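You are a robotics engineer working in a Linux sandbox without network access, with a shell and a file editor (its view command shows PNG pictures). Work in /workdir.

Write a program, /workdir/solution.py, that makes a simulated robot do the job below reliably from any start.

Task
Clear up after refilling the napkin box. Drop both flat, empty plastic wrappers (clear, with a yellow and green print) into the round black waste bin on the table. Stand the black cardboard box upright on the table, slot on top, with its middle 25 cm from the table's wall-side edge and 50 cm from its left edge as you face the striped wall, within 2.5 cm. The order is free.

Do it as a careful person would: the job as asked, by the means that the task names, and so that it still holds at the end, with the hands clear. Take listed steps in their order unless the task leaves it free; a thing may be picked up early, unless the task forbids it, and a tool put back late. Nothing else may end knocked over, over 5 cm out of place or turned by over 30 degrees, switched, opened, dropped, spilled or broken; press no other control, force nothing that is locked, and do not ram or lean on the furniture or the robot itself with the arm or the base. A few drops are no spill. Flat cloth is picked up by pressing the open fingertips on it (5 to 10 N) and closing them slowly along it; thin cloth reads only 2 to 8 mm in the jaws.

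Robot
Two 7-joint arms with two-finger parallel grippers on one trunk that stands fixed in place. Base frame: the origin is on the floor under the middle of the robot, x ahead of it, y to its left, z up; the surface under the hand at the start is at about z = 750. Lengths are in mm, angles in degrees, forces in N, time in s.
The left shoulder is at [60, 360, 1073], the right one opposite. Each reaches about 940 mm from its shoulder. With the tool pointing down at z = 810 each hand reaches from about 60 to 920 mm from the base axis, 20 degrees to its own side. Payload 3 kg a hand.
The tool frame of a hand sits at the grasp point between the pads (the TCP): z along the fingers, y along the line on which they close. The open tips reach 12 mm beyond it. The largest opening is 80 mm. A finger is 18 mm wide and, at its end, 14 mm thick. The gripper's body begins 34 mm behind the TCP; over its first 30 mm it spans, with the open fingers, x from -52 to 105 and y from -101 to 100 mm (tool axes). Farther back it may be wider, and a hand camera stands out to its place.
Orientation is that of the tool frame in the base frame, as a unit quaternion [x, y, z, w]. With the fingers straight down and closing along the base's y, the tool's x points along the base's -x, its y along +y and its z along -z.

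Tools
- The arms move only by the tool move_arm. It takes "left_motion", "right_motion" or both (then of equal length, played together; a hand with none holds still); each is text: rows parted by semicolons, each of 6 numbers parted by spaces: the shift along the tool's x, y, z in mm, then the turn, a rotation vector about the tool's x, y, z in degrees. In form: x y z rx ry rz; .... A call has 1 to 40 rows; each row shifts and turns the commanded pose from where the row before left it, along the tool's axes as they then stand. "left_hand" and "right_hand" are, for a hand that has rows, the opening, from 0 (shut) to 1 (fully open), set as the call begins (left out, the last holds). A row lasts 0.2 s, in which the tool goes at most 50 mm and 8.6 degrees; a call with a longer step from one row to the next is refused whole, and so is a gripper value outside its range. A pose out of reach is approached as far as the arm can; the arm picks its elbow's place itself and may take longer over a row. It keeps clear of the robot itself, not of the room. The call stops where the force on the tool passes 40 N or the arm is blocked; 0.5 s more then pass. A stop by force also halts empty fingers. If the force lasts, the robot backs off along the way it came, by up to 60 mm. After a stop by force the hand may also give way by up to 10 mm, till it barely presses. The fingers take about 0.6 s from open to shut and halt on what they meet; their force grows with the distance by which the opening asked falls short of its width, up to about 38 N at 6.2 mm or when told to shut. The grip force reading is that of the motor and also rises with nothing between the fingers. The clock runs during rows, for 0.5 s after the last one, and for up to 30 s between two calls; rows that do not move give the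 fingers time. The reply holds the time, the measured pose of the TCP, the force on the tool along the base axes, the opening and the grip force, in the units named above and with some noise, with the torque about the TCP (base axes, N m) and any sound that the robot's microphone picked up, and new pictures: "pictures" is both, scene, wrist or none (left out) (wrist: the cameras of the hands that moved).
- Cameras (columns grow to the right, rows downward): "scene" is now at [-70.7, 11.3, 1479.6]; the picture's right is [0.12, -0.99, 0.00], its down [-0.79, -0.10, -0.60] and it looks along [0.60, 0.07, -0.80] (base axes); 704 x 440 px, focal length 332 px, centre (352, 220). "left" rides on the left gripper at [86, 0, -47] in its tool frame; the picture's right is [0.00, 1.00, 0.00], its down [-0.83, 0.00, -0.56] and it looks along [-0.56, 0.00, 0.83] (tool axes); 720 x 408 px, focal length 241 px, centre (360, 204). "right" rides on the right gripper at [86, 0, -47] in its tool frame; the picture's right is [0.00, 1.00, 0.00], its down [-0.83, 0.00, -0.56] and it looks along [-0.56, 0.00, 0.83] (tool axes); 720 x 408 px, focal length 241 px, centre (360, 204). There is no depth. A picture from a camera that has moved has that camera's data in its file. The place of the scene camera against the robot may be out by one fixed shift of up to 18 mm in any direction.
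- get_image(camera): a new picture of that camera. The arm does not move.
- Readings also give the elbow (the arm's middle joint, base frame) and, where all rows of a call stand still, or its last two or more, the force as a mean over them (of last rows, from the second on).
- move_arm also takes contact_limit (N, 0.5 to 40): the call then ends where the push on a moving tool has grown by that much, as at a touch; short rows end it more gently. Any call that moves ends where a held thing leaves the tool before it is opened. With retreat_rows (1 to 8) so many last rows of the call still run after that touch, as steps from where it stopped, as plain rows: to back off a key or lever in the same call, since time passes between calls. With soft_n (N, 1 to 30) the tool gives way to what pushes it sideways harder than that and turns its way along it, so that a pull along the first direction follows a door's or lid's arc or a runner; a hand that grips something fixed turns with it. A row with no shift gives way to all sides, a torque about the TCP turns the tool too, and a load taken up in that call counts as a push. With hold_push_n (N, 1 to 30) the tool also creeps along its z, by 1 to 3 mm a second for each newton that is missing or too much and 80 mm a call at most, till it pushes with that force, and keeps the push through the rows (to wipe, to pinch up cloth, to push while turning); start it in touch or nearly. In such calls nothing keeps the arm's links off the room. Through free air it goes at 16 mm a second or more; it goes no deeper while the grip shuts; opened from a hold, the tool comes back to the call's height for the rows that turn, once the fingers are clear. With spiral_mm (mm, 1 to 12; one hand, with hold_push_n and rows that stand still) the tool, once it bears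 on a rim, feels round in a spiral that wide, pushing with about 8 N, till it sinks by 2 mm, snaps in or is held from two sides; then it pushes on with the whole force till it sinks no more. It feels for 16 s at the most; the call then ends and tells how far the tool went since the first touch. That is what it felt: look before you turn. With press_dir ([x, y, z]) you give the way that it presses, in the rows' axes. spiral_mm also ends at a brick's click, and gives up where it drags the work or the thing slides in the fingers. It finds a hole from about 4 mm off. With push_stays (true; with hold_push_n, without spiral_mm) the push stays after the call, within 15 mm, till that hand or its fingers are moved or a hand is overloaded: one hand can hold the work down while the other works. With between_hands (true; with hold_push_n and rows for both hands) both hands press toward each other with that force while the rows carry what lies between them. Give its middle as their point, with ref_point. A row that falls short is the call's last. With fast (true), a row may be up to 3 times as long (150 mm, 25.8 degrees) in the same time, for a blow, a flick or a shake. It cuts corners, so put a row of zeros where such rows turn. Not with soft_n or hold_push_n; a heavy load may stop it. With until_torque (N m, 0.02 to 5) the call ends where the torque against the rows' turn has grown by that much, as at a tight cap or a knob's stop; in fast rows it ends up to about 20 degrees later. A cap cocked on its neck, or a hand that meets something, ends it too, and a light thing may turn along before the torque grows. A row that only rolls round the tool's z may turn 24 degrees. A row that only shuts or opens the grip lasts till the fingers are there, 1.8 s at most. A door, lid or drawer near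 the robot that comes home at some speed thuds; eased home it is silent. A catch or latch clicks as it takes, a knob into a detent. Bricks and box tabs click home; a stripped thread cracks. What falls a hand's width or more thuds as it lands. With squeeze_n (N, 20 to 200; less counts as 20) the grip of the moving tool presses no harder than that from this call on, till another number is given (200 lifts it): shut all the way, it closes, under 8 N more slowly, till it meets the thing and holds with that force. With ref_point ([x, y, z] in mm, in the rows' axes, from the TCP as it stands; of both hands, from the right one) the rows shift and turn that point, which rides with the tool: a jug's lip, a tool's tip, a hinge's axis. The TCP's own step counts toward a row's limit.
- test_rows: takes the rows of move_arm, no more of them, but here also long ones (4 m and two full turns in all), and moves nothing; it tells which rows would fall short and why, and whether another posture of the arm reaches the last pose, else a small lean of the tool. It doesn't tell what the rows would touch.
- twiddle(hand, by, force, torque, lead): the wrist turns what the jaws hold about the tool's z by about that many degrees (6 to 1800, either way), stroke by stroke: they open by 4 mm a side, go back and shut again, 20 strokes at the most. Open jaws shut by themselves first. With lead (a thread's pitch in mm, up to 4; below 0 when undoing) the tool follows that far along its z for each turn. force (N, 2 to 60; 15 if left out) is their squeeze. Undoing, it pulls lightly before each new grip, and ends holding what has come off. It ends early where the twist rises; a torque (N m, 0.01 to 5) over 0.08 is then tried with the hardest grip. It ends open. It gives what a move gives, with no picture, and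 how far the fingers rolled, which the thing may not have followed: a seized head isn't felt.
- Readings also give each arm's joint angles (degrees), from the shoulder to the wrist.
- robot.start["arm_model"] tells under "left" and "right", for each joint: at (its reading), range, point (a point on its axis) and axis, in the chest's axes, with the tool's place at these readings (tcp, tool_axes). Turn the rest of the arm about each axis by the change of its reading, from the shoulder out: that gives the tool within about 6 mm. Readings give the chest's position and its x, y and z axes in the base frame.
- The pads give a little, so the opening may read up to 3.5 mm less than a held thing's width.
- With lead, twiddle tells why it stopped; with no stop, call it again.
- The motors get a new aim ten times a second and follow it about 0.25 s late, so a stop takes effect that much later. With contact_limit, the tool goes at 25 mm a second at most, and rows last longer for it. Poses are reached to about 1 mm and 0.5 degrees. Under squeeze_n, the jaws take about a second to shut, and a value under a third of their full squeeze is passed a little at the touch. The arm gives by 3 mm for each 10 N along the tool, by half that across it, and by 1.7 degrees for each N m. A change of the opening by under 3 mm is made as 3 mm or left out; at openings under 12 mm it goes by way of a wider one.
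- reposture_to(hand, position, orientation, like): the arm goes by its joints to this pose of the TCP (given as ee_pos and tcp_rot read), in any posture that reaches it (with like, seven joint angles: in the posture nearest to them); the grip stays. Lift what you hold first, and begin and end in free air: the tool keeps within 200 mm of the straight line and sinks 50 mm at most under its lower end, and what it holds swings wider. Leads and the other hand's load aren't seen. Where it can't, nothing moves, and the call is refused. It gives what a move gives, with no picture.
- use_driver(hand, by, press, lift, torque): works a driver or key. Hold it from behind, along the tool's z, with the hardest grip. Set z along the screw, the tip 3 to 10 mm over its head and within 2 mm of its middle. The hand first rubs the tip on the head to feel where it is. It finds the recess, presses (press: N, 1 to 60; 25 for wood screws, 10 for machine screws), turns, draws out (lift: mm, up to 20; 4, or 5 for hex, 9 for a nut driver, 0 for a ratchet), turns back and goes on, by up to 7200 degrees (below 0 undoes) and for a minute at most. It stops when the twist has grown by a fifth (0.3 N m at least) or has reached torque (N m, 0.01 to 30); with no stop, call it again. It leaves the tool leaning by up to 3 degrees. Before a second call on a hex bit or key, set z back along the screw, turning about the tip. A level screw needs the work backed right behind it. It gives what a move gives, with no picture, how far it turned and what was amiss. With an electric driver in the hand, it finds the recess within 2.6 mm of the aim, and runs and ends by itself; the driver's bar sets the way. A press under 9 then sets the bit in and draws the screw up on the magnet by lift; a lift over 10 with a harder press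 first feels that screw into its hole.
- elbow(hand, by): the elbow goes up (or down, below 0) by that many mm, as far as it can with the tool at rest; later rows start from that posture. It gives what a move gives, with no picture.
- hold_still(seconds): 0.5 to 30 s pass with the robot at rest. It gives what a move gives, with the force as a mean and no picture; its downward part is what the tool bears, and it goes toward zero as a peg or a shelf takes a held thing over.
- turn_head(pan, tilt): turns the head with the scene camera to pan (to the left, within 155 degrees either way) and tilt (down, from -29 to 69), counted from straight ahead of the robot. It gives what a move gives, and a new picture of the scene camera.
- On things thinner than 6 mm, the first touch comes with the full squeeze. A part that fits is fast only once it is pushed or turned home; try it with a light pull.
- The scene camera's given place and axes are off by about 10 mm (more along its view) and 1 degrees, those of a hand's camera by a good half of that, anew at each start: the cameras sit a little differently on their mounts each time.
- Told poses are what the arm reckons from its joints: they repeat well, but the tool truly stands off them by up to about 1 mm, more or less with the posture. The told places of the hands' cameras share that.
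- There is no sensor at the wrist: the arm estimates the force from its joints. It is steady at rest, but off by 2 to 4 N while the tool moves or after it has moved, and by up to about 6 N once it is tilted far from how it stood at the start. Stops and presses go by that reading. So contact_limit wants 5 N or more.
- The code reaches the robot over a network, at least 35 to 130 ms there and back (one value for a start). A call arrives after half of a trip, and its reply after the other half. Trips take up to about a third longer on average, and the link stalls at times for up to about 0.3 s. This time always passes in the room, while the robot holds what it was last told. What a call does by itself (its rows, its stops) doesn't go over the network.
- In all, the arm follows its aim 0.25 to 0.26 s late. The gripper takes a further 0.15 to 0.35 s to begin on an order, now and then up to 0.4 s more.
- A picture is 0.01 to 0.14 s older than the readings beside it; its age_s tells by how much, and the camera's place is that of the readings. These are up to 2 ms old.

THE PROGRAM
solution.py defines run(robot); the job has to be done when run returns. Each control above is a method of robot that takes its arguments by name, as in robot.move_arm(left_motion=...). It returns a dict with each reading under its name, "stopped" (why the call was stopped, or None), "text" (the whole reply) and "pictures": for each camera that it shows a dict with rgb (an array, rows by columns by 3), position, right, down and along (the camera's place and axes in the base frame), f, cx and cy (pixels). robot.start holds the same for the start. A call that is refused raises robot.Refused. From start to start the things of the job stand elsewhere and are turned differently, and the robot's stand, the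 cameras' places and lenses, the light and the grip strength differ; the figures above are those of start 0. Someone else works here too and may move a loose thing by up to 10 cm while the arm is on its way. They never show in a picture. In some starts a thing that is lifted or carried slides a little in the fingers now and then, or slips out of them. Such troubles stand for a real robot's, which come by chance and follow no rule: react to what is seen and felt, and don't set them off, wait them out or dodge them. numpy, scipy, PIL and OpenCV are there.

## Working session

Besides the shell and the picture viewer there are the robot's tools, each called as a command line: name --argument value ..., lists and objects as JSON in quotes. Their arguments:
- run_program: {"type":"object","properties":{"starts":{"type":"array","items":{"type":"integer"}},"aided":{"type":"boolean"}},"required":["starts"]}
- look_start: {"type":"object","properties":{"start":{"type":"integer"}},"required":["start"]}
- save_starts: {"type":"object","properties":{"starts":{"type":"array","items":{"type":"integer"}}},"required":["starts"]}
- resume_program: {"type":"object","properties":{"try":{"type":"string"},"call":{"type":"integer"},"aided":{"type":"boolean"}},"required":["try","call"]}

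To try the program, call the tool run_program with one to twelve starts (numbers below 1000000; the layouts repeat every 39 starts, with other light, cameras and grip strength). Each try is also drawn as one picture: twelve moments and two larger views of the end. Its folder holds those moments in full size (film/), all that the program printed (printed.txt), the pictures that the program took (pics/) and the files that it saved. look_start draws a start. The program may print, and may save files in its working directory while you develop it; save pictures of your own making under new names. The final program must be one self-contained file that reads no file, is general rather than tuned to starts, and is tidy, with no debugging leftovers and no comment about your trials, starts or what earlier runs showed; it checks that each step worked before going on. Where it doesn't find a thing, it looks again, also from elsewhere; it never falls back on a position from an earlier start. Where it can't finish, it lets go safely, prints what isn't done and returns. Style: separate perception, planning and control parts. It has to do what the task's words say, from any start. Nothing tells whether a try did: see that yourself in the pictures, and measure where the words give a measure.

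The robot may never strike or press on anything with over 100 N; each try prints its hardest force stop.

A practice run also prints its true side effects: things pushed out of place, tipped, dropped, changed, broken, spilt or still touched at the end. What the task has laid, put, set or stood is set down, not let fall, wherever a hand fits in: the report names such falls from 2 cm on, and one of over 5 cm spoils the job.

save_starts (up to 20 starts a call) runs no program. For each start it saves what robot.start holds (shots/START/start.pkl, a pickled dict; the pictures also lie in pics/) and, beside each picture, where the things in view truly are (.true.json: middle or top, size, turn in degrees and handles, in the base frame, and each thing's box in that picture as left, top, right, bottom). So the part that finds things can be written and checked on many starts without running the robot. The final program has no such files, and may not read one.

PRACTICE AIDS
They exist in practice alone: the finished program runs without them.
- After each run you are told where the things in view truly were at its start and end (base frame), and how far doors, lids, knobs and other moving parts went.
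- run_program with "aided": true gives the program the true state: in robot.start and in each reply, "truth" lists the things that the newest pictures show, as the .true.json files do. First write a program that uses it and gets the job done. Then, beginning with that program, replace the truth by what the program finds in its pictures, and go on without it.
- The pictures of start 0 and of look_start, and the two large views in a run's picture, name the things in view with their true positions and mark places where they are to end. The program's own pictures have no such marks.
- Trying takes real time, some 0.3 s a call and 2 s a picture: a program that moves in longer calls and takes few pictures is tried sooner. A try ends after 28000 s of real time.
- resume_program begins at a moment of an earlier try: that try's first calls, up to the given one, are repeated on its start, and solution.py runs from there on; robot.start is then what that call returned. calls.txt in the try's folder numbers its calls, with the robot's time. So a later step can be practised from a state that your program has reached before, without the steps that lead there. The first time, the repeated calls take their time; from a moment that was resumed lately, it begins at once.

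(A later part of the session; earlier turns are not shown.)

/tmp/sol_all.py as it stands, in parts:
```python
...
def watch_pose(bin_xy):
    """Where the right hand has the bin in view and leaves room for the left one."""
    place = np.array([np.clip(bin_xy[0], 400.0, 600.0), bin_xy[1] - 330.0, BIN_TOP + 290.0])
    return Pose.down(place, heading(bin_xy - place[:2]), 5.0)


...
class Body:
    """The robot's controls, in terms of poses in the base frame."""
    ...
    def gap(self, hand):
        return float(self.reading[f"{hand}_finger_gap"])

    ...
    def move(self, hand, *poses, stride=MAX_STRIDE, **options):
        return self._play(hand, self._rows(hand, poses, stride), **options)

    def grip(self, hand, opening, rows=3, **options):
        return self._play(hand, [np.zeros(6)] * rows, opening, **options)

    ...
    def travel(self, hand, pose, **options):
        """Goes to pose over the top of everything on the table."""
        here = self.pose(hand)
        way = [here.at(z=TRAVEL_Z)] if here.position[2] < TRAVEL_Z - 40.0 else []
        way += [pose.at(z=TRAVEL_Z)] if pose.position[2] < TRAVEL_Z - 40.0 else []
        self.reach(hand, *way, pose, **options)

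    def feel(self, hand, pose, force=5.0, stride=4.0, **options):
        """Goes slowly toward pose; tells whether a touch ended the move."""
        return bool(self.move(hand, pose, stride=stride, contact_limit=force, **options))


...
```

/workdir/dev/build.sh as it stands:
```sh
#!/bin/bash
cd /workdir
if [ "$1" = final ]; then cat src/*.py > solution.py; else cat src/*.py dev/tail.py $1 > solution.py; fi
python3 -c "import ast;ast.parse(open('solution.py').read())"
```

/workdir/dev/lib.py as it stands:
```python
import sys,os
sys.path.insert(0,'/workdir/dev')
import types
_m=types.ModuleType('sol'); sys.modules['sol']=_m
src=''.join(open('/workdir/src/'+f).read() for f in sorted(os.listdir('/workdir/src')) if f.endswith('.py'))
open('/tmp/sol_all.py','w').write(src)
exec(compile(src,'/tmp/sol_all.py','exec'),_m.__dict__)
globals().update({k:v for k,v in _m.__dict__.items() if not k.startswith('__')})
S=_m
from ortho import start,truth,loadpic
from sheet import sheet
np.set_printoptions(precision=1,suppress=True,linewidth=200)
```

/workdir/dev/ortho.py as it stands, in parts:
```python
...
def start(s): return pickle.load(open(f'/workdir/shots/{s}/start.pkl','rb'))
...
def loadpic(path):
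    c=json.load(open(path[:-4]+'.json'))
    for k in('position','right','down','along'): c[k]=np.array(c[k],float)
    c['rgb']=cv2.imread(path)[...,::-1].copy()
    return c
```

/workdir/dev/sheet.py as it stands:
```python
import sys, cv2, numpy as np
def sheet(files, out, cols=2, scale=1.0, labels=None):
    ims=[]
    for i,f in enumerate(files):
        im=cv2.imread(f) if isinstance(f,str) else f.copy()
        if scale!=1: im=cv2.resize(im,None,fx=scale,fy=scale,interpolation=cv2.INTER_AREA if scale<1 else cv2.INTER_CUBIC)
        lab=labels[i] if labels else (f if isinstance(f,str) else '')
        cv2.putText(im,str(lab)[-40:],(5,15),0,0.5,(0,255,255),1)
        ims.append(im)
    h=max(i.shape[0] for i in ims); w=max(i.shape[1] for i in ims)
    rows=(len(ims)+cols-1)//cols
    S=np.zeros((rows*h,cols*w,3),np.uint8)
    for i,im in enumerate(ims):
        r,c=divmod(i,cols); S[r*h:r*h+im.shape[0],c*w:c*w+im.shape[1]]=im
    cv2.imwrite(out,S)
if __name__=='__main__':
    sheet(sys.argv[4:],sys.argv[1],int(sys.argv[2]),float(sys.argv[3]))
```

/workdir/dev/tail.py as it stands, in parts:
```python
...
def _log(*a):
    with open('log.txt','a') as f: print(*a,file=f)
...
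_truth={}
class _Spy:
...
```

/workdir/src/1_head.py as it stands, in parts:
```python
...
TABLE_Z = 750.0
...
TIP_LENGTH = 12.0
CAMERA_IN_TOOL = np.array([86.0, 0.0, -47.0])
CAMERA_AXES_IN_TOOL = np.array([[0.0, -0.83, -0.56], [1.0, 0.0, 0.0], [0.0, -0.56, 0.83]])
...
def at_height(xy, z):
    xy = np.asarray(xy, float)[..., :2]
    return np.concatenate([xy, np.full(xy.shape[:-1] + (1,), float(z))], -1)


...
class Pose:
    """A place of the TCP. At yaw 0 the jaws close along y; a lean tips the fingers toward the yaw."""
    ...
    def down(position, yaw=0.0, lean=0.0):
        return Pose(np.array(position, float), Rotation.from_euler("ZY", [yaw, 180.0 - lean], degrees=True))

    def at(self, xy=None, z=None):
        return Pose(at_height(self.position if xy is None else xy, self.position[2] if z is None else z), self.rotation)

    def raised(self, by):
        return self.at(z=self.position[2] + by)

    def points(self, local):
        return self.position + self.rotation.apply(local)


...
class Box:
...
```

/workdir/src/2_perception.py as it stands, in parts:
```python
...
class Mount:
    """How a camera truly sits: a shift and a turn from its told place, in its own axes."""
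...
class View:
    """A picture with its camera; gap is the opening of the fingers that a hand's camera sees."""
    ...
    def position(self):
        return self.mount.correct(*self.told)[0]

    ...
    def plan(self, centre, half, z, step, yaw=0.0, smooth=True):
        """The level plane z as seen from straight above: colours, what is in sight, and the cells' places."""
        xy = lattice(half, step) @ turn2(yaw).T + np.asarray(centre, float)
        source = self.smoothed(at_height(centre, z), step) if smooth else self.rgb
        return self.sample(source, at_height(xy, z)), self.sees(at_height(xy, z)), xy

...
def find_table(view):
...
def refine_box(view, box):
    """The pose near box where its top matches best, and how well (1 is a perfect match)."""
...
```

```bash
cd /workdir && cat dev/ortho.py | head -25; cat > dev/t3.py <<'EOF'
from lib import *
import glob
P='/workdir/runs/006_start0/pics/'
items=[('004',(325,66)),('006',(325,66)),('010',(325,66)),('012',(325,66)),('015',(325,66)),('029',(696,189)),('032',(696,189)),('038',(696,189))]
m=Mount()
views=[View(loadpic(P+n+'_left.png'),m,80.0) for n,_ in items]
def res(e,verbose=False):
    m.error=np.array(e,float); out=[]
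    for v,(n,c) in zip(views,items):
        b,s=refine_box(v,Box(np.array(c,float),0.0))
        out+=list(b.xy-c)+[b.yaw*1.5]
        t=find_table(v)
        if verbose: print(n,v.position,b.xy-c,round(b.yaw,2),round(s,2),t and (t.corner-[970,700],round(t.yaw,2)))
    return np.array(out)
e=np.zeros(6); res(e,True)
for it in range(3):
    r=res(e); sp=np.array([2,2,2,.3,.3,.3])
    J=np.column_stack([(res(e+d)-r)/d.sum() for d in np.diag(sp)])
    e=e-np.linalg.lstsq(J,r,rcond=None)[0]; print(np.round(e,2).tolist())
res(e,True)
EOF
cd dev && python3 t3.py
```

```text
import numpy as np, cv2, pickle, json
def project(c,P):
    d=np.asarray(P,float)-c['position']
    z=d@c['along']
    return np.stack([c['cx']+c['f']*(d@c['right'])/z, c['cy']+c['f']*(d@c['down'])/z],-1),z
def ortho(c,z,x0,x1,y0,y1,res):
    xs=np.arange(x1,x0,-res); ys=np.arange(y1,y0,-res)
    P=np.stack(np.broadcast_arrays(xs[:,None],ys[None,:],z),-1).astype(float)
    uv,d=project(c,P); uv[d<1]=-99
    uv=(uv-0.5).astype(np.float32)
    return cv2.remap(c['rgb'],uv[...,0],uv[...,1],cv2.INTER_CUBIC)
def grid(im,x0,x1,y0,y1,res,step=100):
    im=im.copy()
    for x in range(int(np.ceil(x0/step))*step,int(x1),step):
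        r=int((x1-x)/res); cv2.line(im,(0,r),(im.shape[1],r),(0,160,255),1); cv2.putText(im,str(x),(2,r-2),0,0.4,(255,255,0),1)
    for y in range(int(np.ceil(y0/step))*step,int(y1),step):
        r=int((y1-y)/res); cv2.line(im,(r,0),(r,im.shape[0]),(0,160,255),1); cv2.putText(im,str(y),(r+2,im.shape[0]-4),0,0.4,(255,255,0),1)
    return im
def start(s): return pickle.load(open(f'/workdir/shots/{s}/start.pkl','rb'))
def truth(s): return {x['name']:x for x in json.load(open(f'/workdir/shots/{s}/pics/000_scene.true.json'))['things']}
def loadpic(path):
    c=json.load(open(path[:-4]+'.json'))
    for k in('position','right','down','along'): c[k]=np.array(c[k],float)
    c['rgb']=cv2.imread(path)[...,::-1].copy()
    return c
004 [ 439.3   40.2 1347.1] [-9.4  2.5] -0.41 0.68 (array([-177.8,   11.4]), np.float64(-0.17))
006 [ 538.1  400.5 1305.6] [-5.2 -4.4] -0.33 0.69 (array([-5.7,  5.4]), np.float64(0.39))
010 [ 275.8   61.8 1163.3] [-6.5  1.4] -0.39 0.79 (array([-539.6,    4.6]), np.float64(-0.08))
012 [ 325.2  106.1 1161.5] [-1.1  5.4] -0.35 0.8 None
015 [219.2 107.5 935.4] [-3.2  0.4] -0.54 0.71 (array([-453.3, -348.4]), np.float64(3.21))
029 [ 437.9   38.9 1346.4] [-7.8 11. ] 0.65 0.7 (array([-5.6, 13.7]), np.float64(0.26))
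032 [ 537.   400.6 1305.8] [-2.6  7.1] 0.82 0.71 (array([-5.3,  7.4]), np.float64(0.63))
038 [ 609.1  219.1 1213.2] [-7.3  6.1] 0.46 0.7 (array([  -8.1, -186.9]), np.float64(0.45))
[0.41, 6.32, 6.96, 0.06, -0.59, 0.92]
[0.99, 0.82, 5.87, -0.7, -0.65, 0.73]
[0.71, 2.13, 6.87, -0.5, -0.65, 0.75]
004 [ 442.9   40.3 1340.8] [ 0.6 -0.9] -1.06 0.68 (array([  5.6, -11.1]), np.float64(-0.31))
006 [ 541.6  401.2 1299.3] [-0.9 -0.5] -1.65 0.68 (array([ 2.9, -7. ]), np.float64(-0.0))
010 [ 279.9   63.  1157.5] [0.5 0.2] -1.21 0.81 None
012 [ 324.9  101.8 1155.7] [-4.5 -0.5] -1.15 0.82 None
015 [224.8 108.1 930.9] [0.3 0.6] -1.34 0.78 (array([-445.2, -356.3]), np.float64(2.87))
029 [ 441.5   39.  1340.1] [-0.8  0.4] 0.14 0.68 (array([ 3.6, -9.4]), np.float64(-0.11))
032 [ 540.5  401.3 1299.5] [1.  2.8] -0.08 0.71 (array([ 4.3, -5. ]), np.float64(0.09))
038 [ 613.9  218.6 1207.8] [-0.9  1.9] -0.36 0.69 (array([   1.5, -198.9]), np.float64(-0.25))
```

```bash
cd /workdir && cat > dev/t4.py <<'EOF'
from lib import *
P='/workdir/runs/006_start0/pics/'
ims=[]
for n in ('004','006','010','012'):
    v=View(loadpic(P+n+'_left.png'),Mount(),80.0)
    rgb,seen,xy=v.plan((600,250),(420,500),TABLE_Z,1.5)
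    g=np.log(rgb.mean(-1)+10)
    h=(cv2.GaussianBlur(g,(0,0),1.0)-cv2.GaussianBlur(g,(0,0),8))*seen
    ims.append(np.dstack([np.clip(128+h*1200,0,255).astype(np.uint8)[::-1,::-1]]*3))
cv2.imwrite('/workdir/view/a.png',np.vstack([np.hstack(ims[:2]),np.hstack(ims[2:])]))
print(cv2.__version__)
EOF
cd dev && python3 t4.py
```

```text
4.12.0
```

View /workdir/view/a.png

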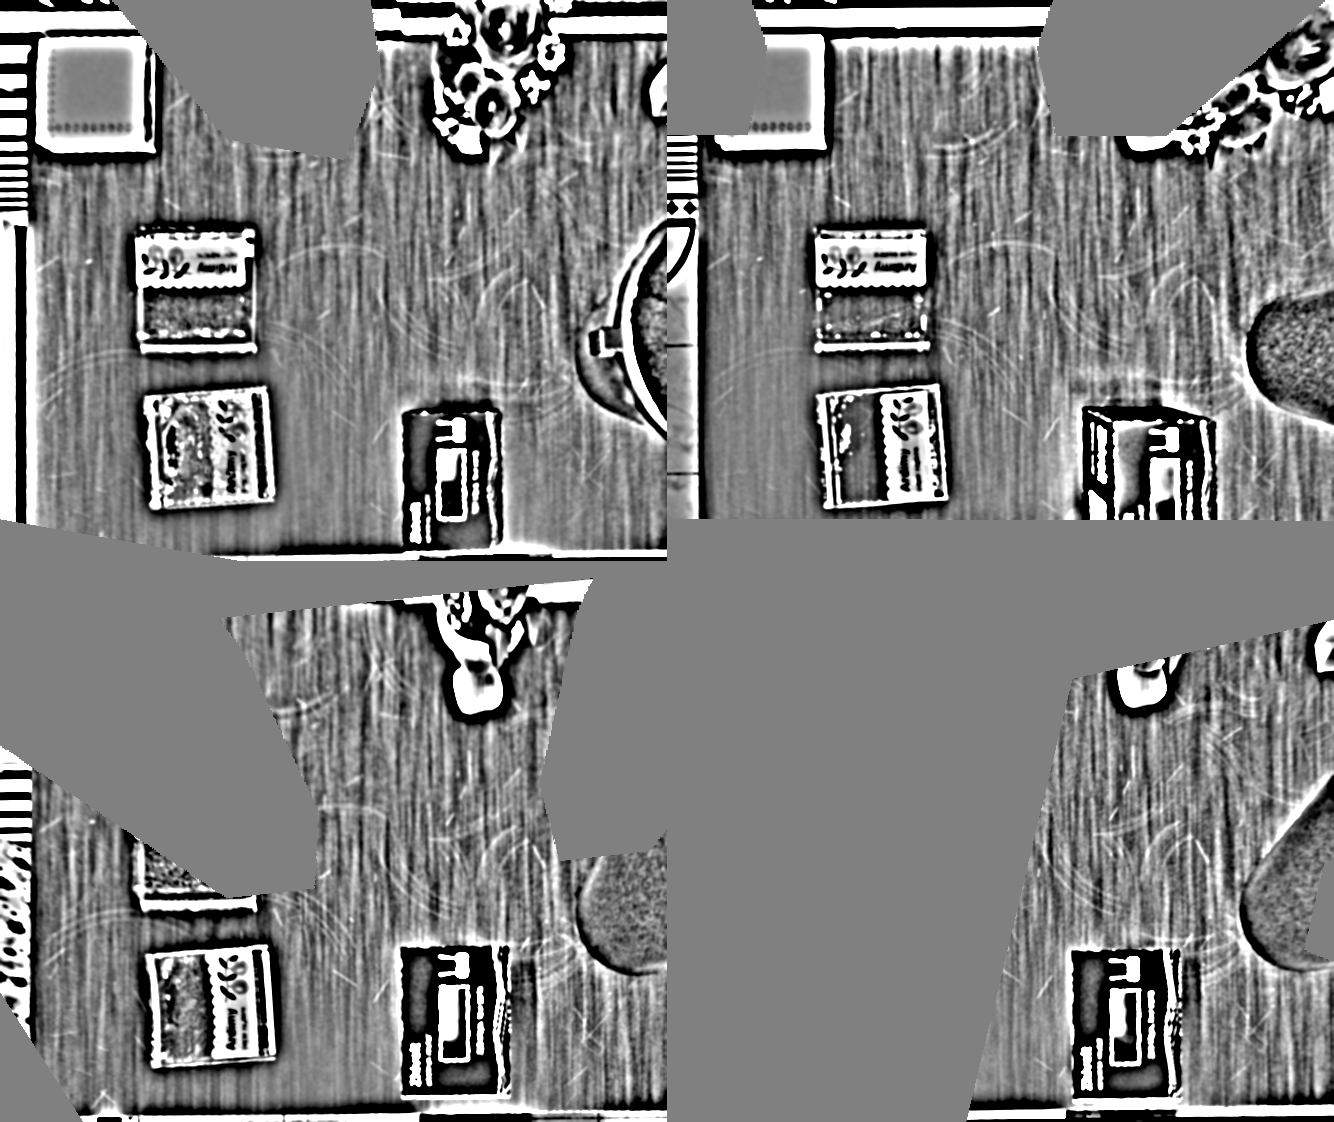

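```bash
cd /workdir && cat > exp/e3.py <<'EOF'
LOOKS=[Pose.down((500.0, 30.0, 1270.0), -10.0, -22.0), Pose.down((600.0, 150.0, 1130.0), -80.0, -15.0),
       Pose.down((620.0, 330.0, 1130.0), 70.0, -15.0), Pose.down((680.0, 420.0, 1230.0), 0.0, -15.0)]
def trial(b,r,name,xy,yaw,lean,push,step,sq):
    pose=Pose.down(at_height(xy,TABLE_Z+TIP_LENGTH),yaw,lean)
    b.move('left',b.pose('left').at(z=max(b.pose('left').position[2],900)),pose.at(z=900),pose.raised(20),opening=80.0,squeeze_n=sq)
    b.feel('left',pose.raised(-8),stride=2.0); z=b.pose('left').position[2]; q=b.reading['left_joint angles'][3:6]
    notes=[]; t0=b.reading['t']
    for o in np.arange(80,-1,-step):
        st=b.grip('left',o,rows=3 if o==80 else 1,hold_push_n=push)
        if st: notes.append((int(o),st[st.find('limit'):][:14] or st[:60]))
        if o>=10 and b.gap('left')>o+3.5:
            notes.append(('JAM',int(o),b.gap('left')))
            for k in range(8):
                b.grip('left',80.0,rows=15); notes.append(b.gap('left'))
                if b.gap('left')>77: break
            break
    st=b.move('left',b.pose('left').raised(50),stride=10.0,pictures='wrist')
    if st: notes.append(('lift',st[:100]))
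    c=[t for t in b.reading['truth'] if t['name']==name]
    _log('RESULT',name[:5],xy,'yaw',yaw,'lean',lean,'push',push,'step',step,'sq',sq,'z',z,q,'gap',b.gap('left'),'wz',c and c[0]['centre'][2],'dt %.0f'%(b.reading['t']-t0),notes)
    b.move('left',pose.raised(25),stride=20.0)
    b.grip('left',80.0,rows=4)
    b.move('left',pose.raised(120),pictures='wrist')
def run(robot):
    r=_Spy(robot); b=Body(r); T=dict(_truth)
    import json; json.dump(T,open('truth.json','w'))
    b.travel('right',watch_pose(np.array(T['waste bin']['centre'][:2])))
    for p in LOOKS:
        b.travel('left',p,within=40.0); a=r.get_image(camera='left')['pictures']['left']; t=b.reading
        _log('settle',np.round(b.pose('left').points(CAMERA_IN_TOOL)-a['position'],2).tolist(),np.round(np.degrees(b.pose('left').rotation.apply(CAMERA_AXES_IN_TOOL[:,0])-a['right']),2).tolist(),a.get('age_s'))
    r.get_image(camera='right')
    rng=np.random.default_rng(int(abs(robot.start['left_ee_pos'][0])*10))
    N=['spare 12-napkin pack wrapper','36-napkin pack wrapper']
    for k,name in enumerate([N[0],N[1],N[1],N[0]]):
        xy=np.array(_truth[name]['centre'][:2]); lean=0 if k<2 else int(rng.choice([0,-15,-8]))
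        if lean>-10: xy[0]=max(xy[0],410)
        trial(b,r,name,xy,int(rng.choice([0,-30,45,-60,80])),lean,5.0,int(rng.choice([10,10,5,20])),float(rng.choice([200,200,20])))
EOF
dev/build.sh exp/e3.py
```

```text
(no output)
```

run_program --starts '[39,41,44,47,50,53,56,59]' --aided true

```text
start 39: the program ran to its end; ended at 135 s after 78 calls; force stops 1, the hardest at 40 N; side effects: none; picture: runs/009_start39/film.png
truly, at the start (base frame, mm): spare 12-napkin pack wrapper middle [361.0, 429.0, 753.0]; waste bin middle [491.0, -196.0, 883.0], turned 4.0 degrees; 36-napkin pack wrapper middle [591.0, 440.0, 759.0]; slotted cardboard box middle [325.0, 66.0, 791.0], turned 0.0 degrees; table top [700.0, 71.0, 750.0], turned -90.0 degrees
truly, at the end (base frame, mm): spare 12-napkin pack wrapper middle [380.0, 428.0, 764.0]; waste bin middle [491.0, -196.0, 883.0], turned 4.0 degrees; 36-napkin pack wrapper middle [581.0, 436.0, 768.0]; slotted cardboard box middle [325.0, 66.0, 791.0], turned 0.0 degrees; table top [700.0, 71.0, 750.0], turned -90.0 degrees; box end flap middle [235.0, 66.0, 792.0], turned to 0.0 degrees (shut 0.0, open 90.0)
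truly, parts that move: box end flap turns from 0 (shut) to 90 (open) degrees: 0 at the start, 0 to 0 on the way, 0 at the end

start 41: the program ran to its end; ended at 142 s after 86 calls; force stops 3, the hardest at 40 N; side effects: none; picture: runs/009_start41/film.png
truly, at the start (base frame, mm): spare 12-napkin pack wrapper middle [361.0, 379.0, 753.0]; waste bin middle [446.0, -225.0, 883.0], turned 123.0 degrees; 36-napkin pack wrapper middle [591.0, 390.0, 759.0]; slotted cardboard box middle [382.0, 59.0, 791.0], turned 0.0 degrees; table top [700.0, 20.0, 750.0], turned -90.0 degrees
truly, at the end (base frame, mm): spare 12-napkin pack wrapper middle [418.0, 385.0, 761.0]; waste bin middle [446.0, -225.0, 883.0], turned 123.0 degrees; 36-napkin pack wrapper middle [578.0, 392.0, 768.0]; slotted cardboard box middle [382.0, 59.0, 791.0], turned 0.0 degrees; table top [700.0, 20.0, 750.0], turned -90.0 degrees; box end flap middle [292.0, 59.0, 792.0], turned to 0.0 degrees (shut 0.0, open 90.0)
truly, parts that move: box end flap turns from 0 (shut) to 90 (open) degrees: 0 at the start, 0 to 0 on the way, 0 at the end

start 44: the program ran to its end; ended at 157 s after 94 calls; force stops 1, the hardest at 40 N; side effects: none; picture: runs/009_start44/film.png
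truly, at the start (base frame, mm): spare 12-napkin pack wrapper middle [361.0, 429.0, 753.0]; waste bin middle [508.0, -261.0, 883.0], turned -90.0 degrees; 36-napkin pack wrapper middle [591.0, 440.0, 759.0]; slotted cardboard box middle [308.0, -58.0, 791.0], turned 0.0 degrees; table top [700.0, 71.0, 750.0], turned -90.0 degrees
truly, at the end (base frame, mm): spare 12-napkin pack wrapper middle [393.0, 403.0, 760.0]; waste bin middle [508.0, -261.0, 883.0], turned -90.0 degrees; 36-napkin pack wrapper middle [588.0, 442.0, 768.0]; slotted cardboard box middle [308.0, -58.0, 791.0], turned 0.0 degrees; table top [700.0, 71.0, 750.0], turned -90.0 degrees

start 47: the program ran to its end; ended at 147 s after 86 calls; force stops 1, the hardest at 40 N; side effects: none; picture: runs/009_start47/film.png
truly, at the start (base frame, mm): spare 12-napkin pack wrapper middle [361.0, 379.0, 753.0]; waste bin middle [595.0, -230.0, 883.0], turned 43.0 degrees; 36-napkin pack wrapper middle [591.0, 390.0, 759.0]; slotted cardboard box middle [306.0, 197.0, 791.0], turned 0.0 degrees; table top [700.0, 20.0, 750.0], turned -90.0 degrees
truly, at the end (base frame, mm): spare 12-napkin pack wrapper middle [365.0, 391.0, 765.0]; waste bin middle [595.0, -230.0, 883.0], turned 43.0 degrees; 36-napkin pack wrapper middle [586.0, 400.0, 768.0]; slotted cardboard box middle [306.0, 197.0, 791.0], turned 0.0 degrees; table top [700.0, 20.0, 750.0], turned -90.0 degrees; box end flap middle [216.0, 197.0, 792.0], turned to 0.0 degrees (shut 0.0, open 90.0)
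truly, parts that move: box end flap turns from 0 (shut) to 90 (open) degrees: 0 at the start, 0 to 0 on the way, 0 at the end

start 50: the program ran to its end; ended at 152 s after 70 calls; force stops 0; side effects: none; picture: runs/009_start50/film.png
truly, at the start (base frame, mm): spare 12-napkin pack wrapper middle [361.0, 429.0, 753.0]; waste bin middle [464.0, -210.0, 883.0], turned 173.0 degrees; 36-napkin pack wrapper middle [591.0, 440.0, 759.0]; slotted cardboard box middle [501.0, 15.0, 791.0], turned 0.0 degrees; table top [700.0, 71.0, 750.0], turned -90.0 degrees
truly, at the end (base frame, mm): spare 12-napkin pack wrapper middle [392.0, 429.0, 765.0]; waste bin middle [464.0, -210.0, 883.0], turned 173.0 degrees; 36-napkin pack wrapper middle [579.0, 427.0, 768.0]; slotted cardboard box middle [501.0, 15.0, 791.0], turned 0.0 degrees; table top [700.0, 71.0, 750.0], turned -90.0 degrees; box end flap middle [411.0, 15.0, 792.0], turned to 0.0 degrees (shut 0.0, open 90.0)
truly, parts that move: box end flap turns from 0 (shut) to 90 (open) degrees: 0 at the start, 0 to 0 on the way, 0 at the end

start 53: the program ran to its end; ended at 118 s after 66 calls; force stops 1, the hardest at 40 N; side effects: none; picture: runs/009_start53/film.png
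truly, at the start (base frame, mm): spare 12-napkin pack wrapper middle [361.0, 479.0, 753.0]; waste bin middle [509.0, -54.0, 883.0], turned -160.0 degrees; 36-napkin pack wrapper middle [591.0, 490.0, 759.0]; slotted cardboard box middle [497.0, 282.0, 791.0], turned 0.0 degrees; table top [700.0, 121.0, 750.0], turned -90.0 degrees
truly, at the end (base frame, mm): spare 12-napkin pack wrapper middle [359.0, 484.0, 764.0]; waste bin middle [509.0, -54.0, 883.0], turned -160.0 degrees; 36-napkin pack wrapper middle [580.0, 493.0, 764.0]; slotted cardboard box middle [497.0, 282.0, 791.0], turned 0.0 degrees; table top [700.0, 121.0, 750.0], turned -90.0 degrees; tuck tab middle [415.0, 282.0, 829.0], turned to 3.1 degrees (shut 0.0, open 80.0); box end flap middle [407.0, 282.0, 792.0], turned to 0.0 degrees (shut 0.0, open 90.0)
truly, parts that move: box end flap turns from 0 (shut) to 90 (open) degrees: 0 at the start, 0 to 0 on the way, 0 at the end; tuck tab turns from 0 (shut) to 80 (open) degrees: 3.1 at the start, 3.1 to 3.1 on the way, 3.1 at the end

start 56: the program ran to its end; ended at 129 s after 70 calls; force stops 0; side effects: none; picture: runs/009_start56/film.png
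truly, at the start (base frame, mm): spare 12-napkin pack wrapper middle [361.0, 429.0, 753.0]; waste bin middle [465.0, -124.0, 883.0], turned -27.0 degrees; 36-napkin pack wrapper middle [591.0, 440.0, 759.0]; slotted cardboard box middle [334.0, 232.0, 791.0], turned 0.0 degrees; table top [700.0, 70.0, 750.0], turned -90.0 degrees
truly, at the end (base frame, mm): spare 12-napkin pack wrapper middle [359.0, 438.0, 763.0]; waste bin middle [465.0, -124.0, 883.0], turned -27.0 degrees; 36-napkin pack wrapper middle [582.0, 444.0, 767.0]; slotted cardboard box middle [334.0, 232.0, 791.0], turned 0.0 degrees; table top [700.0, 70.0, 750.0], turned -90.0 degrees; box end flap middle [244.0, 232.0, 792.0], turned to 0.0 degrees (shut 0.0, open 90.0)
truly, parts that move: box end flap turns from 0 (shut) to 90 (open) degrees: 0 at the start, 0 to 0 on the way, 0 at the end

start 59: the program ran to its end; ended at 166 s after 64 calls; force stops 0; side effects: napkin wrapper is still touched; picture: runs/009_start59/film.png
truly, at the start (base frame, mm): spare 12-napkin pack wrapper middle [411.0, 479.0, 753.0]; waste bin middle [529.0, -175.0, 883.0], turned 101.0 degrees; 36-napkin pack wrapper middle [641.0, 490.0, 759.0]; slotted cardboard box middle [413.0, 275.0, 791.0], turned 0.0 degrees; table top [750.0, 120.0, 750.0], turned -90.0 degrees
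truly, at the end (base frame, mm): spare 12-napkin pack wrapper middle [409.0, 480.0, 762.0]; waste bin middle [529.0, -175.0, 883.0], turned 101.0 degrees; 36-napkin pack wrapper middle [633.0, 493.0, 759.0]; slotted cardboard box middle [413.0, 275.0, 791.0], turned 0.0 degrees; table top [750.0, 120.0, 750.0], turned -90.0 degrees; paper napkin middle [930.0, 633.0, 756.0], its own corners [[855.0, 557.0, 756.0], [1005.0, 558.0, 756.0], [1004.0, 708.0, 756.0], [854.0, 707.0, 756.0]], 100% lying open; paper napkin middle [930.0, 633.0, 754.0], its own corners [[855.0, 558.0, 754.0], [1005.0, 558.0, 754.0], [1005.0, 708.0, 754.0], [855.0, 708.0, 754.0]], 100% lying open; paper napkin middle [930.0, 632.0, 760.0], its own corners [[855.0, 558.0, 759.0], [1005.0, 557.0, 760.0], [1005.0, 707.0, 760.0], [855.0, 708.0, 760.0]], 100% lying open; paper napkin middle [930.0, 633.0, 758.0], its own corners [[855.0, 558.0, 758.0], [1005.0, 558.0, 758.0], [1005.0, 708.0, 758.0], [855.0, 708.0, 758.0]], 100% lying open; paper napkin middle [930.0, 633.0, 759.0], its own corners [[855.0, 558.0, 759.0], [1005.0, 557.0, 759.0], [1005.0, 707.0, 758.0], [855.0, 708.0, 759.0]], 100% lying open; paper napkin middle [930.0, 633.0, 757.0], its own corners [[854.0, 558.0, 757.0], [1004.0, 558.0, 757.0], [1005.0, 708.0, 757.0], [855.0, 708.0, 757.0]], 100% lying open; paper napkin middle [930.0, 633.0, 755.0], its own corners [[854.0, 558.0, 755.0], [1004.0, 557.0, 755.0], [1005.0, 707.0, 755.0], [855.0, 708.0, 755.0]], 100% lying open; paper napkin middle [930.0, 633.0, 755.0], its own corners [[855.0, 558.0, 755.0], [1005.0, 558.0, 754.0], [1005.0, 708.0, 754.0], [855.0, 708.0, 755.0]], 100% lying open; paper napkin middle [930.0, 633.0, 753.0], its own corners [[855.0, 558.0, 753.0], [1005.0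, 558.0, 753.0], [1005.0, 708.0, 753.0], [855.0, 708.0, 753.0]], 100% lying open; paper napkin middle [930.0, 633.0, 759.0], its own corners [[856.0, 557.0, 759.0], [1006.0, 558.0, 759.0], [1005.0, 708.0, 759.0], [855.0, 707.0, 759.0]], 100% lying open; paper napkin middle [930.0, 633.0, 752.0], its own corners [[855.0, 558.0, 752.0], [1005.0, 558.0, 752.0], [1005.0, 708.0, 752.0], [855.0, 708.0, 752.0]], 100% lying open
truly, parts that move: box end flap turns from 0 (shut) to 90 (open) degrees: 0 at the start, 0 to 0 on the way, 0 at the end
```

```bash
cd /workdir; grep -h settle runs/009_start39/log.txt runs/009_start41/log.txt; for s in 39 41 44 47 50 53 56 59; do echo == $s; grep -h RESULT runs/009_start$s/log.txt | cut -c8-330; done
```

```text
settle [-0.69, 0.74, -0.56] [-0.1, 0.02, -0.02] 0.112
settle [-0.41, 0.92, -0.51] [-0.01, 0.06, -0.08] 0.11
settle [-0.35, 0.18, -0.76] [-0.04, -0.1, 0.04] 0.107
settle [-0.63, 1.02, -0.87] [0.08, -0.0, -0.1] 0.091
settle [-1.8, -0.12, -0.67] [0.11, -0.02, 0.06] 0.119
settle [-0.34, 0.91, -0.53] [0.03, -0.18, -0.1] 0.111
settle [-0.13, 0.37, -1.05] [-0.01, -0.04, 0.08] 0.103
settle [-0.42, 0.92, -0.37] [-0.08, -0.0, -0.04] 0.117
== 39
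spare [410. 429.] yaw 80 lean 0 push 5.0 step 10 sq 200.0 z 763.8 [160.5, 0.9, 2.8] gap 1.9 wz 790.0 dt 18 [(80, 'limit at 40 N ')]
36-na [591. 440.] yaw -30 lean 0 push 5.0 step 10 sq 20.0 z 763.8 [127.7, 2.7, 20.9] gap 2.2 wz 807.0 dt 19 []
36-na [584. 431.] yaw 0 lean 0 push 5.0 step 5 sq 200.0 z 764.0 [129.3, 5.0, 20.2] gap 1.9 wz 809.0 dt 22 []
spare [385. 421.] yaw 45 lean -15 push 5.0 step 10 sq 20.0 z 765.6 [156.7, 27.1, 22.7] gap 2.2 wz 807.0 dt 17 []
== 41
spare [410. 379.] yaw -60 lean 0 push 5.0 step 5 sq 20.0 z 763.3 [161.6, 0.3, 1.8] gap 1.8 wz 798.0 dt 26 [(80, 'limit at 40 N '), (75, 'limit at 40 N ')]
36-na [591. 390.] yaw 45 lean 0 push 5.0 step 10 sq 20.0 z 763.1 [128.9, -1.2, 20.2] gap 2.1 wz 806.0 dt 16 []
36-na [581. 395.] yaw 0 lean -8 push 5.0 step 5 sq 200.0 z 764.9 [124.9, -4.2, 32.0] gap 2.1 wz 810.0 dt 28 []
spare [410. 375.] yaw -60 lean 0 push 5.0 step 10 sq 20.0 z 763.0 [161.7, -4.4, 1.4] gap 2.1 wz 797.0 dt 15 [(80, 'limit at 40 N ')]
== 44
spare [410. 429.] yaw 45 lean 0 push 5.0 step 5 sq 200.0 z 763.7 [160.6, -0.4, 2.5] gap 1.9 wz 791.0 dt 26 []
36-na [591. 440.] yaw -30 lean 0 push 5.0 step 10 sq 200.0 z 763.7 [127.8, 0.2, 21.0] gap 1.9 wz 805.0 dt 20 []
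36-na [589. 438.] yaw -30 lean -8 push 5.0 step 5 sq 200.0 z 764.7 [123.6, -7.7, 30.9] gap 1.9 wz 812.0 dt 31 []
spare [410. 417.] yaw 80 lean 0 push 5.0 step 5 sq 20.0 z 763.8 [161.1, 3.1, 2.0] gap 1.9 wz 795.0 dt 23 [(75, 'limit at 40 N ')]
== 47
spare [410. 379.] yaw -30 lean 0 push 5.0 step 10 sq 20.0 z 763.7 [161.6, -4.3, 1.6] gap 2.0 wz 806.0 dt 21 [(80, 'limit at 40 N ')]
36-na [591. 390.] yaw 0 lean 0 push 5.0 step 5 sq 20.0 z 763.3 [128.8, -4.2, 20.1] gap 2.0 wz 801.0 dt 38 []
36-na [589. 395.] yaw 0 lean 0 push 5.0 step 5 sq 200.0 z 763.8 [129.0, -3.3, 20.5] gap 2.0 wz 812.0 dt 22 []
spare [369. 389.] yaw -30 lean -15 push 5.0 step 10 sq 200.0 z 765.5 [160.2, -27.3, 20.5] gap 2.0 wz 807.0 dt 12 []
== 50
spare [410. 429.] yaw -30 lean 0 push 5.0 step 10 sq 200.0 z 763.7 [160.6, 6.2, 2.2] gap 1.9 wz 795.0 dt 28 []
36-na [591. 440.] yaw -60 lean 0 push 5.0 step 10 sq 200.0 z 763.6 [127.7, 5.2, 20.8] gap 2.3 wz 810.0 dt 19 []
36-na [580. 432.] yaw -60 lean -15 push 5.0 step 10 sq 200.0 z 765.2 [125.2, -17.6, 30.9] gap 2.3 wz 812.0 dt 22 []
spare [375. 441.] yaw 45 lean -15 push 5.0 step 10 sq 200.0 z 765.1 [157.5, 27.7, 22.5] gap 2.3 wz 812.0 dt 27 []
== 53
spare [410. 479.] yaw 0 lean 0 push 5.0 step 10 sq 20.0 z 763.5 [158.4, 7.9, 4.0] gap 2.0 wz 795.0 dt 21 []
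36-na [591. 490.] yaw 80 lean 0 push 5.0 step 20 sq 20.0 z 763.6 [125.6, 6.8, 22.3] gap 2.0 wz 802.0 dt 11 []
36-na [582. 492.] yaw 45 lean -8 push 5.0 step 10 sq 20.0 z 764.9 [122.4, 9.5, 32.1] gap 2.0 wz 806.0 dt 16 []
spare [367. 484.] yaw 45 lean -15 push 5.0 step 10 sq 20.0 z 765.4 [156.4, 19.3, 23.4] gap 2.2 wz 808.0 dt 14 [(70, 'limit at 40 N ')]
== 56
spare [410. 429.] yaw 0 lean 0 push 5.0 step 10 sq 20.0 z 763.9 [160.6, 2.9, 2.2] gap 2.0 wz 793.0 dt 22 []
36-na [591. 440.] yaw 80 lean 0 push 5.0 step 10 sq 200.0 z 764.1 [127.7, 1.0, 21.1] gap 2.0 wz 801.0 dt 21 []
36-na [584. 444.] yaw 80 lean -8 push 5.0 step 10 sq 200.0 z 765.0 [126.5, 15.5, 25.8] gap 2.0 wz 811.0 dt 16 []
spare [365. 437.] yaw -60 lean -15 push 5.0 step 10 sq 20.0 z 765.6 [160.3, -55.6, 16.5] gap 2.0 wz 809.0 dt 14 []
== 59
spare [411. 479.] yaw 45 lean 0 push 5.0 step 20 sq 200.0 z 763.3 [158.3, 5.2, 3.6] gap 2.0 wz 803.0 dt 14 []
36-na [641. 490.] yaw 80 lean 0 push 5.0 step 10 sq 20.0 z 763.6 [114.9, 4.5, 27.7] gap 79.9 wz 759.0 dt 43 [('JAM', 10, 21.7), 61.0, 70.1, 72.9, 78.7, ('lift', 'stopped in row 5 (left hand): the arm was blocked; the commanded pose is now the measured one')]
36-na [633. 493.] yaw -60 lean -8 push 5.0 step 20 sq 200.0 z 764.9 [114.9, 5.2, 28.7] gap 78.4 wz 759.0 dt 42 [('JAM', 60, 71.1), 74.5, 75.0, 75.5, 75.7, 76.2, 76.4, 76.7, 77.1, ('lift', 'stopped in row 5 (left hand): the arm was blocked; the commanded pose is now the measured one')]
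spare [410. 480.] yaw 0 lean 0 push 5.0 step 10 sq 200.0 z 764.4 [115.9, 5.6, 26.3] gap 79.2 wz 762.0 dt 17 [('JAM', 70, 74.3), 78.7, ('lift', 'stopped in row 5 (left hand): the arm was blocked; the commanded pose is now the measured one')]
```

```bash
cd /workdir && grep -n "" runs/009_start59/log.txt | sed -n 28,85p | cut -c1-175; ls runs/009_start59/pics | tr '\n' ' '
```

```text
28:      TRUTH spare 12-napkin pack wrapper [408.0, 479.0, 777.0]   804.0
29:  20 t39.8 left [410.7, 478.8, 787.0] F [0.1, 0.2, -1.0] gap 79.9 q46 [159.6, 4.4, 8.3] {'left_hand': 1.0}  
30:      TRUTH spare 12-napkin pack wrapper [409.0, 480.0, 762.0]   784.0
31:  21 t40.8 left [410.8, 479.1, 881.5] F [0.0, 0.2, -1.5] gap 79.9 q46 [161.8, -1.7, 25.8] {'pictures': 'wrist'}  
32:  22 t43.3 left [641.1, 490.0, 782.8] F [0.2, -1.5, -0.5] gap 79.9 q46 [116.1, 4.0, 28.9] {'squeeze_n': 20.0, 'left_hand': 1.0}  
33:  23 t46.5 left [641.6, 490.0, 763.6] F [-0.9, -0.3, -0.1] gap 79.9 q46 [114.9, 4.5, 27.7] {'contact_limit': 5.0} stopped in row 13 (left hand): the force on the tool chang
34:      TRUTH 36-napkin pack wrapper [641.0, 490.0, 755.0]   776.0
35:  24 t47.6 left [641.7, 490.0, 763.4] F [-0.6, -0.7, 5.8] gap 79.8 q46 [115.0, 4.5, 27.5] {'hold_push_n': 5.0, 'left_hand': 1.0}  
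36:  25 t49.9 left [641.5, 490.2, 763.4] F [-1.0, -0.3, 5.9] gap 70.1 q46 [115.1, 4.4, 27.4] {'hold_push_n': 5.0, 'left_hand': 0.875}  
37:      TRUTH 36-napkin pack wrapper [642.0, 489.0, 758.0]   779.0
38:  26 t55.5 left [642.0, 490.2, 763.4] F [-1.3, -0.4, 5.2] gap 60.3 q46 [115.0, 4.4, 27.4] {'hold_push_n': 5.0, 'left_hand': 0.75}  
39:  27 t57.6 left [641.7, 490.5, 763.4] F [-0.9, -0.6, 3.9] gap 48.2 q46 [115.0, 4.5, 27.4] {'hold_push_n': 5.0, 'left_hand': 0.625}  
40:  28 t58.7 left [641.6, 490.5, 763.4] F [-1.1, -0.3, 5.4] gap 38.6 q46 [115.1, 4.4, 27.3] {'hold_push_n': 5.0, 'left_hand': 0.5}  
41:  29 t64.3 left [642.0, 490.5, 763.4] F [-0.6, -0.6, 4.3] gap 30.2 q46 [114.8, 4.7, 27.7] {'hold_push_n': 5.0, 'left_hand': 0.375}  
42:  30 t65.7 left [641.8, 490.4, 763.1] F [1.2, -0.7, 4.0] gap 22.5 q46 [115.0, 4.7, 27.4] {'hold_push_n': 5.0, 'left_hand': 0.25}  
43:  31 t66.9 left [641.8, 490.5, 763.1] F [0.9, -0.6, 3.9] gap 21.7 q46 [114.9, 4.7, 27.4] {'hold_push_n': 5.0, 'left_hand': 0.125}  
44:  32 t76.4 left [641.5, 490.3, 763.4] F [0.2, -1.3, -0.2] gap 61.0 q46 [114.8, 4.8, 27.9] {'left_hand': 1.0}  
45:      TRUTH 36-napkin pack wrapper [636.0, 491.0, 759.0]   786.0
46:  33 t80.0 left [641.9, 490.4, 763.3] F [-15.0, 3.7, 2.2] gap 70.1 q46 [114.7, 4.7, 27.9] {'left_hand': 1.0}  
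47:  34 t83.5 left [641.9, 490.5, 763.3] F [-14.1, 2.4, 6.6] gap 72.9 q46 [114.8, 4.7, 27.8] {'left_hand': 1.0}  
48:  35 t87.0 left [642.8, 490.5, 763.4] F [-3.0, -0.1, 2.0] gap 78.7 q46 [114.7, 4.8, 27.6] {'left_hand': 1.0}  
49:  36 t89.1 left [640.5, 490.3, 764.0] F [-0.4, -0.3, -1.8] gap 79.9 q46 [115.0, 5.2, 28.0] {'pictures': 'wrist'} stopped in row 5 (left hand): the arm was blocked; the comm
50:      TRUTH 36-napkin pack wrapper [633.0, 493.0, 759.0]   786.0
51:RESULT 36-na [641. 490.] yaw 80 lean 0 push 5.0 step 10 sq 20.0 z 763.6 [114.9, 4.5, 27.7] gap 79.9 wz 759.0 dt 43 [('JAM', 10, 21.7), 61.0, 70.1, 72.9, 78.7, ('lift', 'sto
52:  37 t90.1 left [640.4, 490.4, 764.9] F [4.3, 0.5, -2.6] gap 79.9 q46 [114.9, 5.1, 28.4] {}  
53:  38 t91.4 left [640.3, 490.3, 764.9] F [2.7, 0.9, -2.1] gap 79.9 q46 [115.0, 5.1, 28.4] {'left_hand': 1.0}  
54:  39 t92.5 left [640.2, 490.5, 765.0] F [-0.1, -0.2, -2.1] gap 79.9 q46 [114.9, 5.2, 28.4] {'pictures': 'wrist'} stopped in row 3 (left hand): the arm was blocked; the comm
55:  40 t93.8 left [640.0, 490.6, 765.0] F [0.1, -0.6, -2.2] gap 79.8 q46 [115.0, 5.3, 28.5] {'squeeze_n': 200.0, 'left_hand': 1.0} stopped in row 4 (left hand): the arm was b
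56:  41 t95.0 left [639.9, 490.1, 764.9] F [0.4, -0.1, -2.2] gap 79.8 q46 [114.9, 5.2, 28.7] {'contact_limit': 5.0} stopped in row 4 (left hand): the arm was blocked; the comm
57:  42 t96.1 left [641.3, 491.1, 764.7] F [-0.8, -0.7, -2.0] gap 79.9 q46 [114.7, 5.7, 28.4] {'hold_push_n': 5.0, 'left_hand': 1.0}  
58:  43 t101.6 left [643.0, 491.6, 764.2] F [-1.7, -0.6, -0.8] gap 71.1 q46 [114.4, 5.9, 28.1] {'hold_push_n': 5.0, 'left_hand': 0.75}  
59:  44 t110.0 left [644.0, 491.9, 764.0] F [-3.5, -1.7, 0.2] gap 74.5 q46 [114.4, 5.9, 27.7] {'left_hand': 1.0}  
60:  45 t113.5 left [644.2, 491.9, 764.0] F [-4.1, -1.6, 1.0] gap 75.0 q46 [114.4, 5.9, 27.6] {'left_hand': 1.0}  
61:  46 t117.0 left [644.3, 491.9, 763.9] F [-4.1, -1.7, 1.3] gap 75.5 q46 [114.4, 5.9, 27.6] {'left_hand': 1.0}  
62:  47 t120.6 left [644.4, 491.9, 763.9] F [-3.7, -1.5, 1.3] gap 75.7 q46 [114.5, 5.9, 27.5] {'left_hand': 1.0}  
63:  48 t124.1 left [644.4, 491.9, 763.8] F [-3.3, -1.4, 1.3] gap 76.2 q46 [114.5, 5.9, 27.5] {'left_hand': 1.0}  
64:  49 t127.7 left [644.5, 491.9, 763.8] F [-2.9, -1.5, 1.3] gap 76.4 q46 [114.5, 5.9, 27.4] {'left_hand': 1.0}  
65:  50 t131.2 left [644.6, 491.7, 764.0] F [-2.5, -1.4, 1.3] gap 76.7 q46 [114.5, 5.9, 27.4] {'left_hand': 1.0}  
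66:  51 t134.8 left [644.7, 491.6, 763.9] F [-1.9, -1.4, 1.6] gap 77.1 q46 [114.5, 5.9, 27.3] {'left_hand': 1.0}  
67:  52 t136.8 left [643.2, 492.1, 763.5] F [-0.9, -1.3, -1.4] gap 78.4 q46 [114.7, 5.8, 27.5] {'pictures': 'wrist'} stopped in row 5 (left hand): the arm was blocked; the com
68:RESULT 36-na [633. 493.] yaw -60 lean -8 push 5.0 step 20 sq 200.0 z 764.9 [114.9, 5.2, 28.7] gap 78.4 wz 759.0 dt 42 [('JAM', 60, 71.1), 74.5, 75.0, 75.5, 75.7, 76.2, 76.4
69:  53 t138.0 left [643.0, 491.9, 763.5] F [-0.9, -0.8, -1.8] gap 78.7 q46 [114.7, 5.8, 27.6] {} stopped in row 4 (left hand): the arm was blocked; the commanded pose is now 
70:  54 t139.3 left [642.9, 492.0, 763.5] F [-1.0, -0.9, -1.8] gap 79.0 q46 [114.7, 6.0, 27.6] {'left_hand': 1.0}  
71:  55 t140.5 left [642.5, 491.7, 763.7] F [-1.0, -0.5, -2.0] gap 79.2 q46 [114.7, 6.0, 27.7] {'pictures': 'wrist'} stopped in row 4 (left hand): the arm was blocked; the com
72:  56 t141.7 left [641.7, 492.1, 763.8] F [-1.2, -0.7, -1.8] gap 79.4 q46 [114.8, 6.0, 27.8] {'squeeze_n': 200.0, 'left_hand': 1.0} stopped in row 4 (left hand): the arm was
73:  57 t145.5 left [641.0, 491.6, 764.4] F [-0.1, -1.1, -0.7] gap 79.8 q46 [115.9, 5.6, 26.3] {'contact_limit': 5.0} stopped in row 17 (left hand): the arm was blocked; the c
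74:  58 t146.7 left [641.2, 491.8, 764.4] F [-1.2, -1.0, -1.3] gap 79.8 q46 [115.8, 5.8, 26.3] {'hold_push_n': 5.0, 'left_hand': 1.0}  
75:  59 t152.2 left [642.7, 492.5, 764.0] F [-4.8, -2.6, 5.3] gap 74.3 q46 [115.6, 6.3, 26.0] {'hold_push_n': 5.0, 'left_hand': 0.875}  
76:  60 t160.4 left [642.6, 492.8, 764.0] F [-0.6, -1.1, -0.3] gap 78.7 q46 [115.5, 6.5, 26.3] {'left_hand': 1.0}  
77:  61 t162.4 left [640.7, 493.3, 763.9] F [3.0, -1.7, -1.2] gap 79.2 q46 [115.8, 6.3, 26.3] {'pictures': 'wrist'} stopped in row 5 (left hand): the arm was blocked; the comm
78:RESULT spare [410. 480.] yaw 0 lean 0 push 5.0 step 10 sq 200.0 z 764.4 [115.9, 5.6, 26.3] gap 79.2 wz 762.0 dt 17 [('JAM', 70, 74.3), 78.7, ('lift', 'stopped in row 5 (lef
79:  62 t163.6 left [640.6, 493.1, 764.0] F [0.9, -0.8, -0.2] gap 79.4 q46 [115.9, 6.3, 26.1] {} stopped in row 4 (left hand): the arm was blocked; the commanded pose is now t
80:  63 t165.0 left [640.5, 493.3, 764.1] F [1.7, -2.3, -0.5] gap 79.4 q46 [115.9, 6.6, 26.1] {'left_hand': 1.0}  
81:  64 t166.1 left [640.3, 493.1, 764.1] F [1.4, -1.8, -0.2] gap 79.4 q46 [116.1, 6.6, 25.9] {'pictures': 'wrist'} stopped in row 4 (left hand): the arm was blocked; the comm
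000_left.json 000_left.png 000_right.json 000_right.png 000_scene.json 000_scene.png 004_left.json 004_left.png 006_left.json 006_left.png 009_left.json 009_left.png 011_left.json 011_left.png 012_right.json 012_right.png 023_left.json 023_left.png 026_left.json 026_left.png 047_left.json 047_left.png 051_left.json 051_left.png 070_left.json 070_left.png 074_left.json 074_left.png 082_left.json 082_left.png 085_left.json 085_left.png 
```

```bash
cd /workdir && P=runs/009_start59/pics; python3 dev/sheet.py view/a.png 2 1 $P/023_left.png $P/047_left.png $P/070_left.png $P/085_left.png
```

```text
(no output)
```

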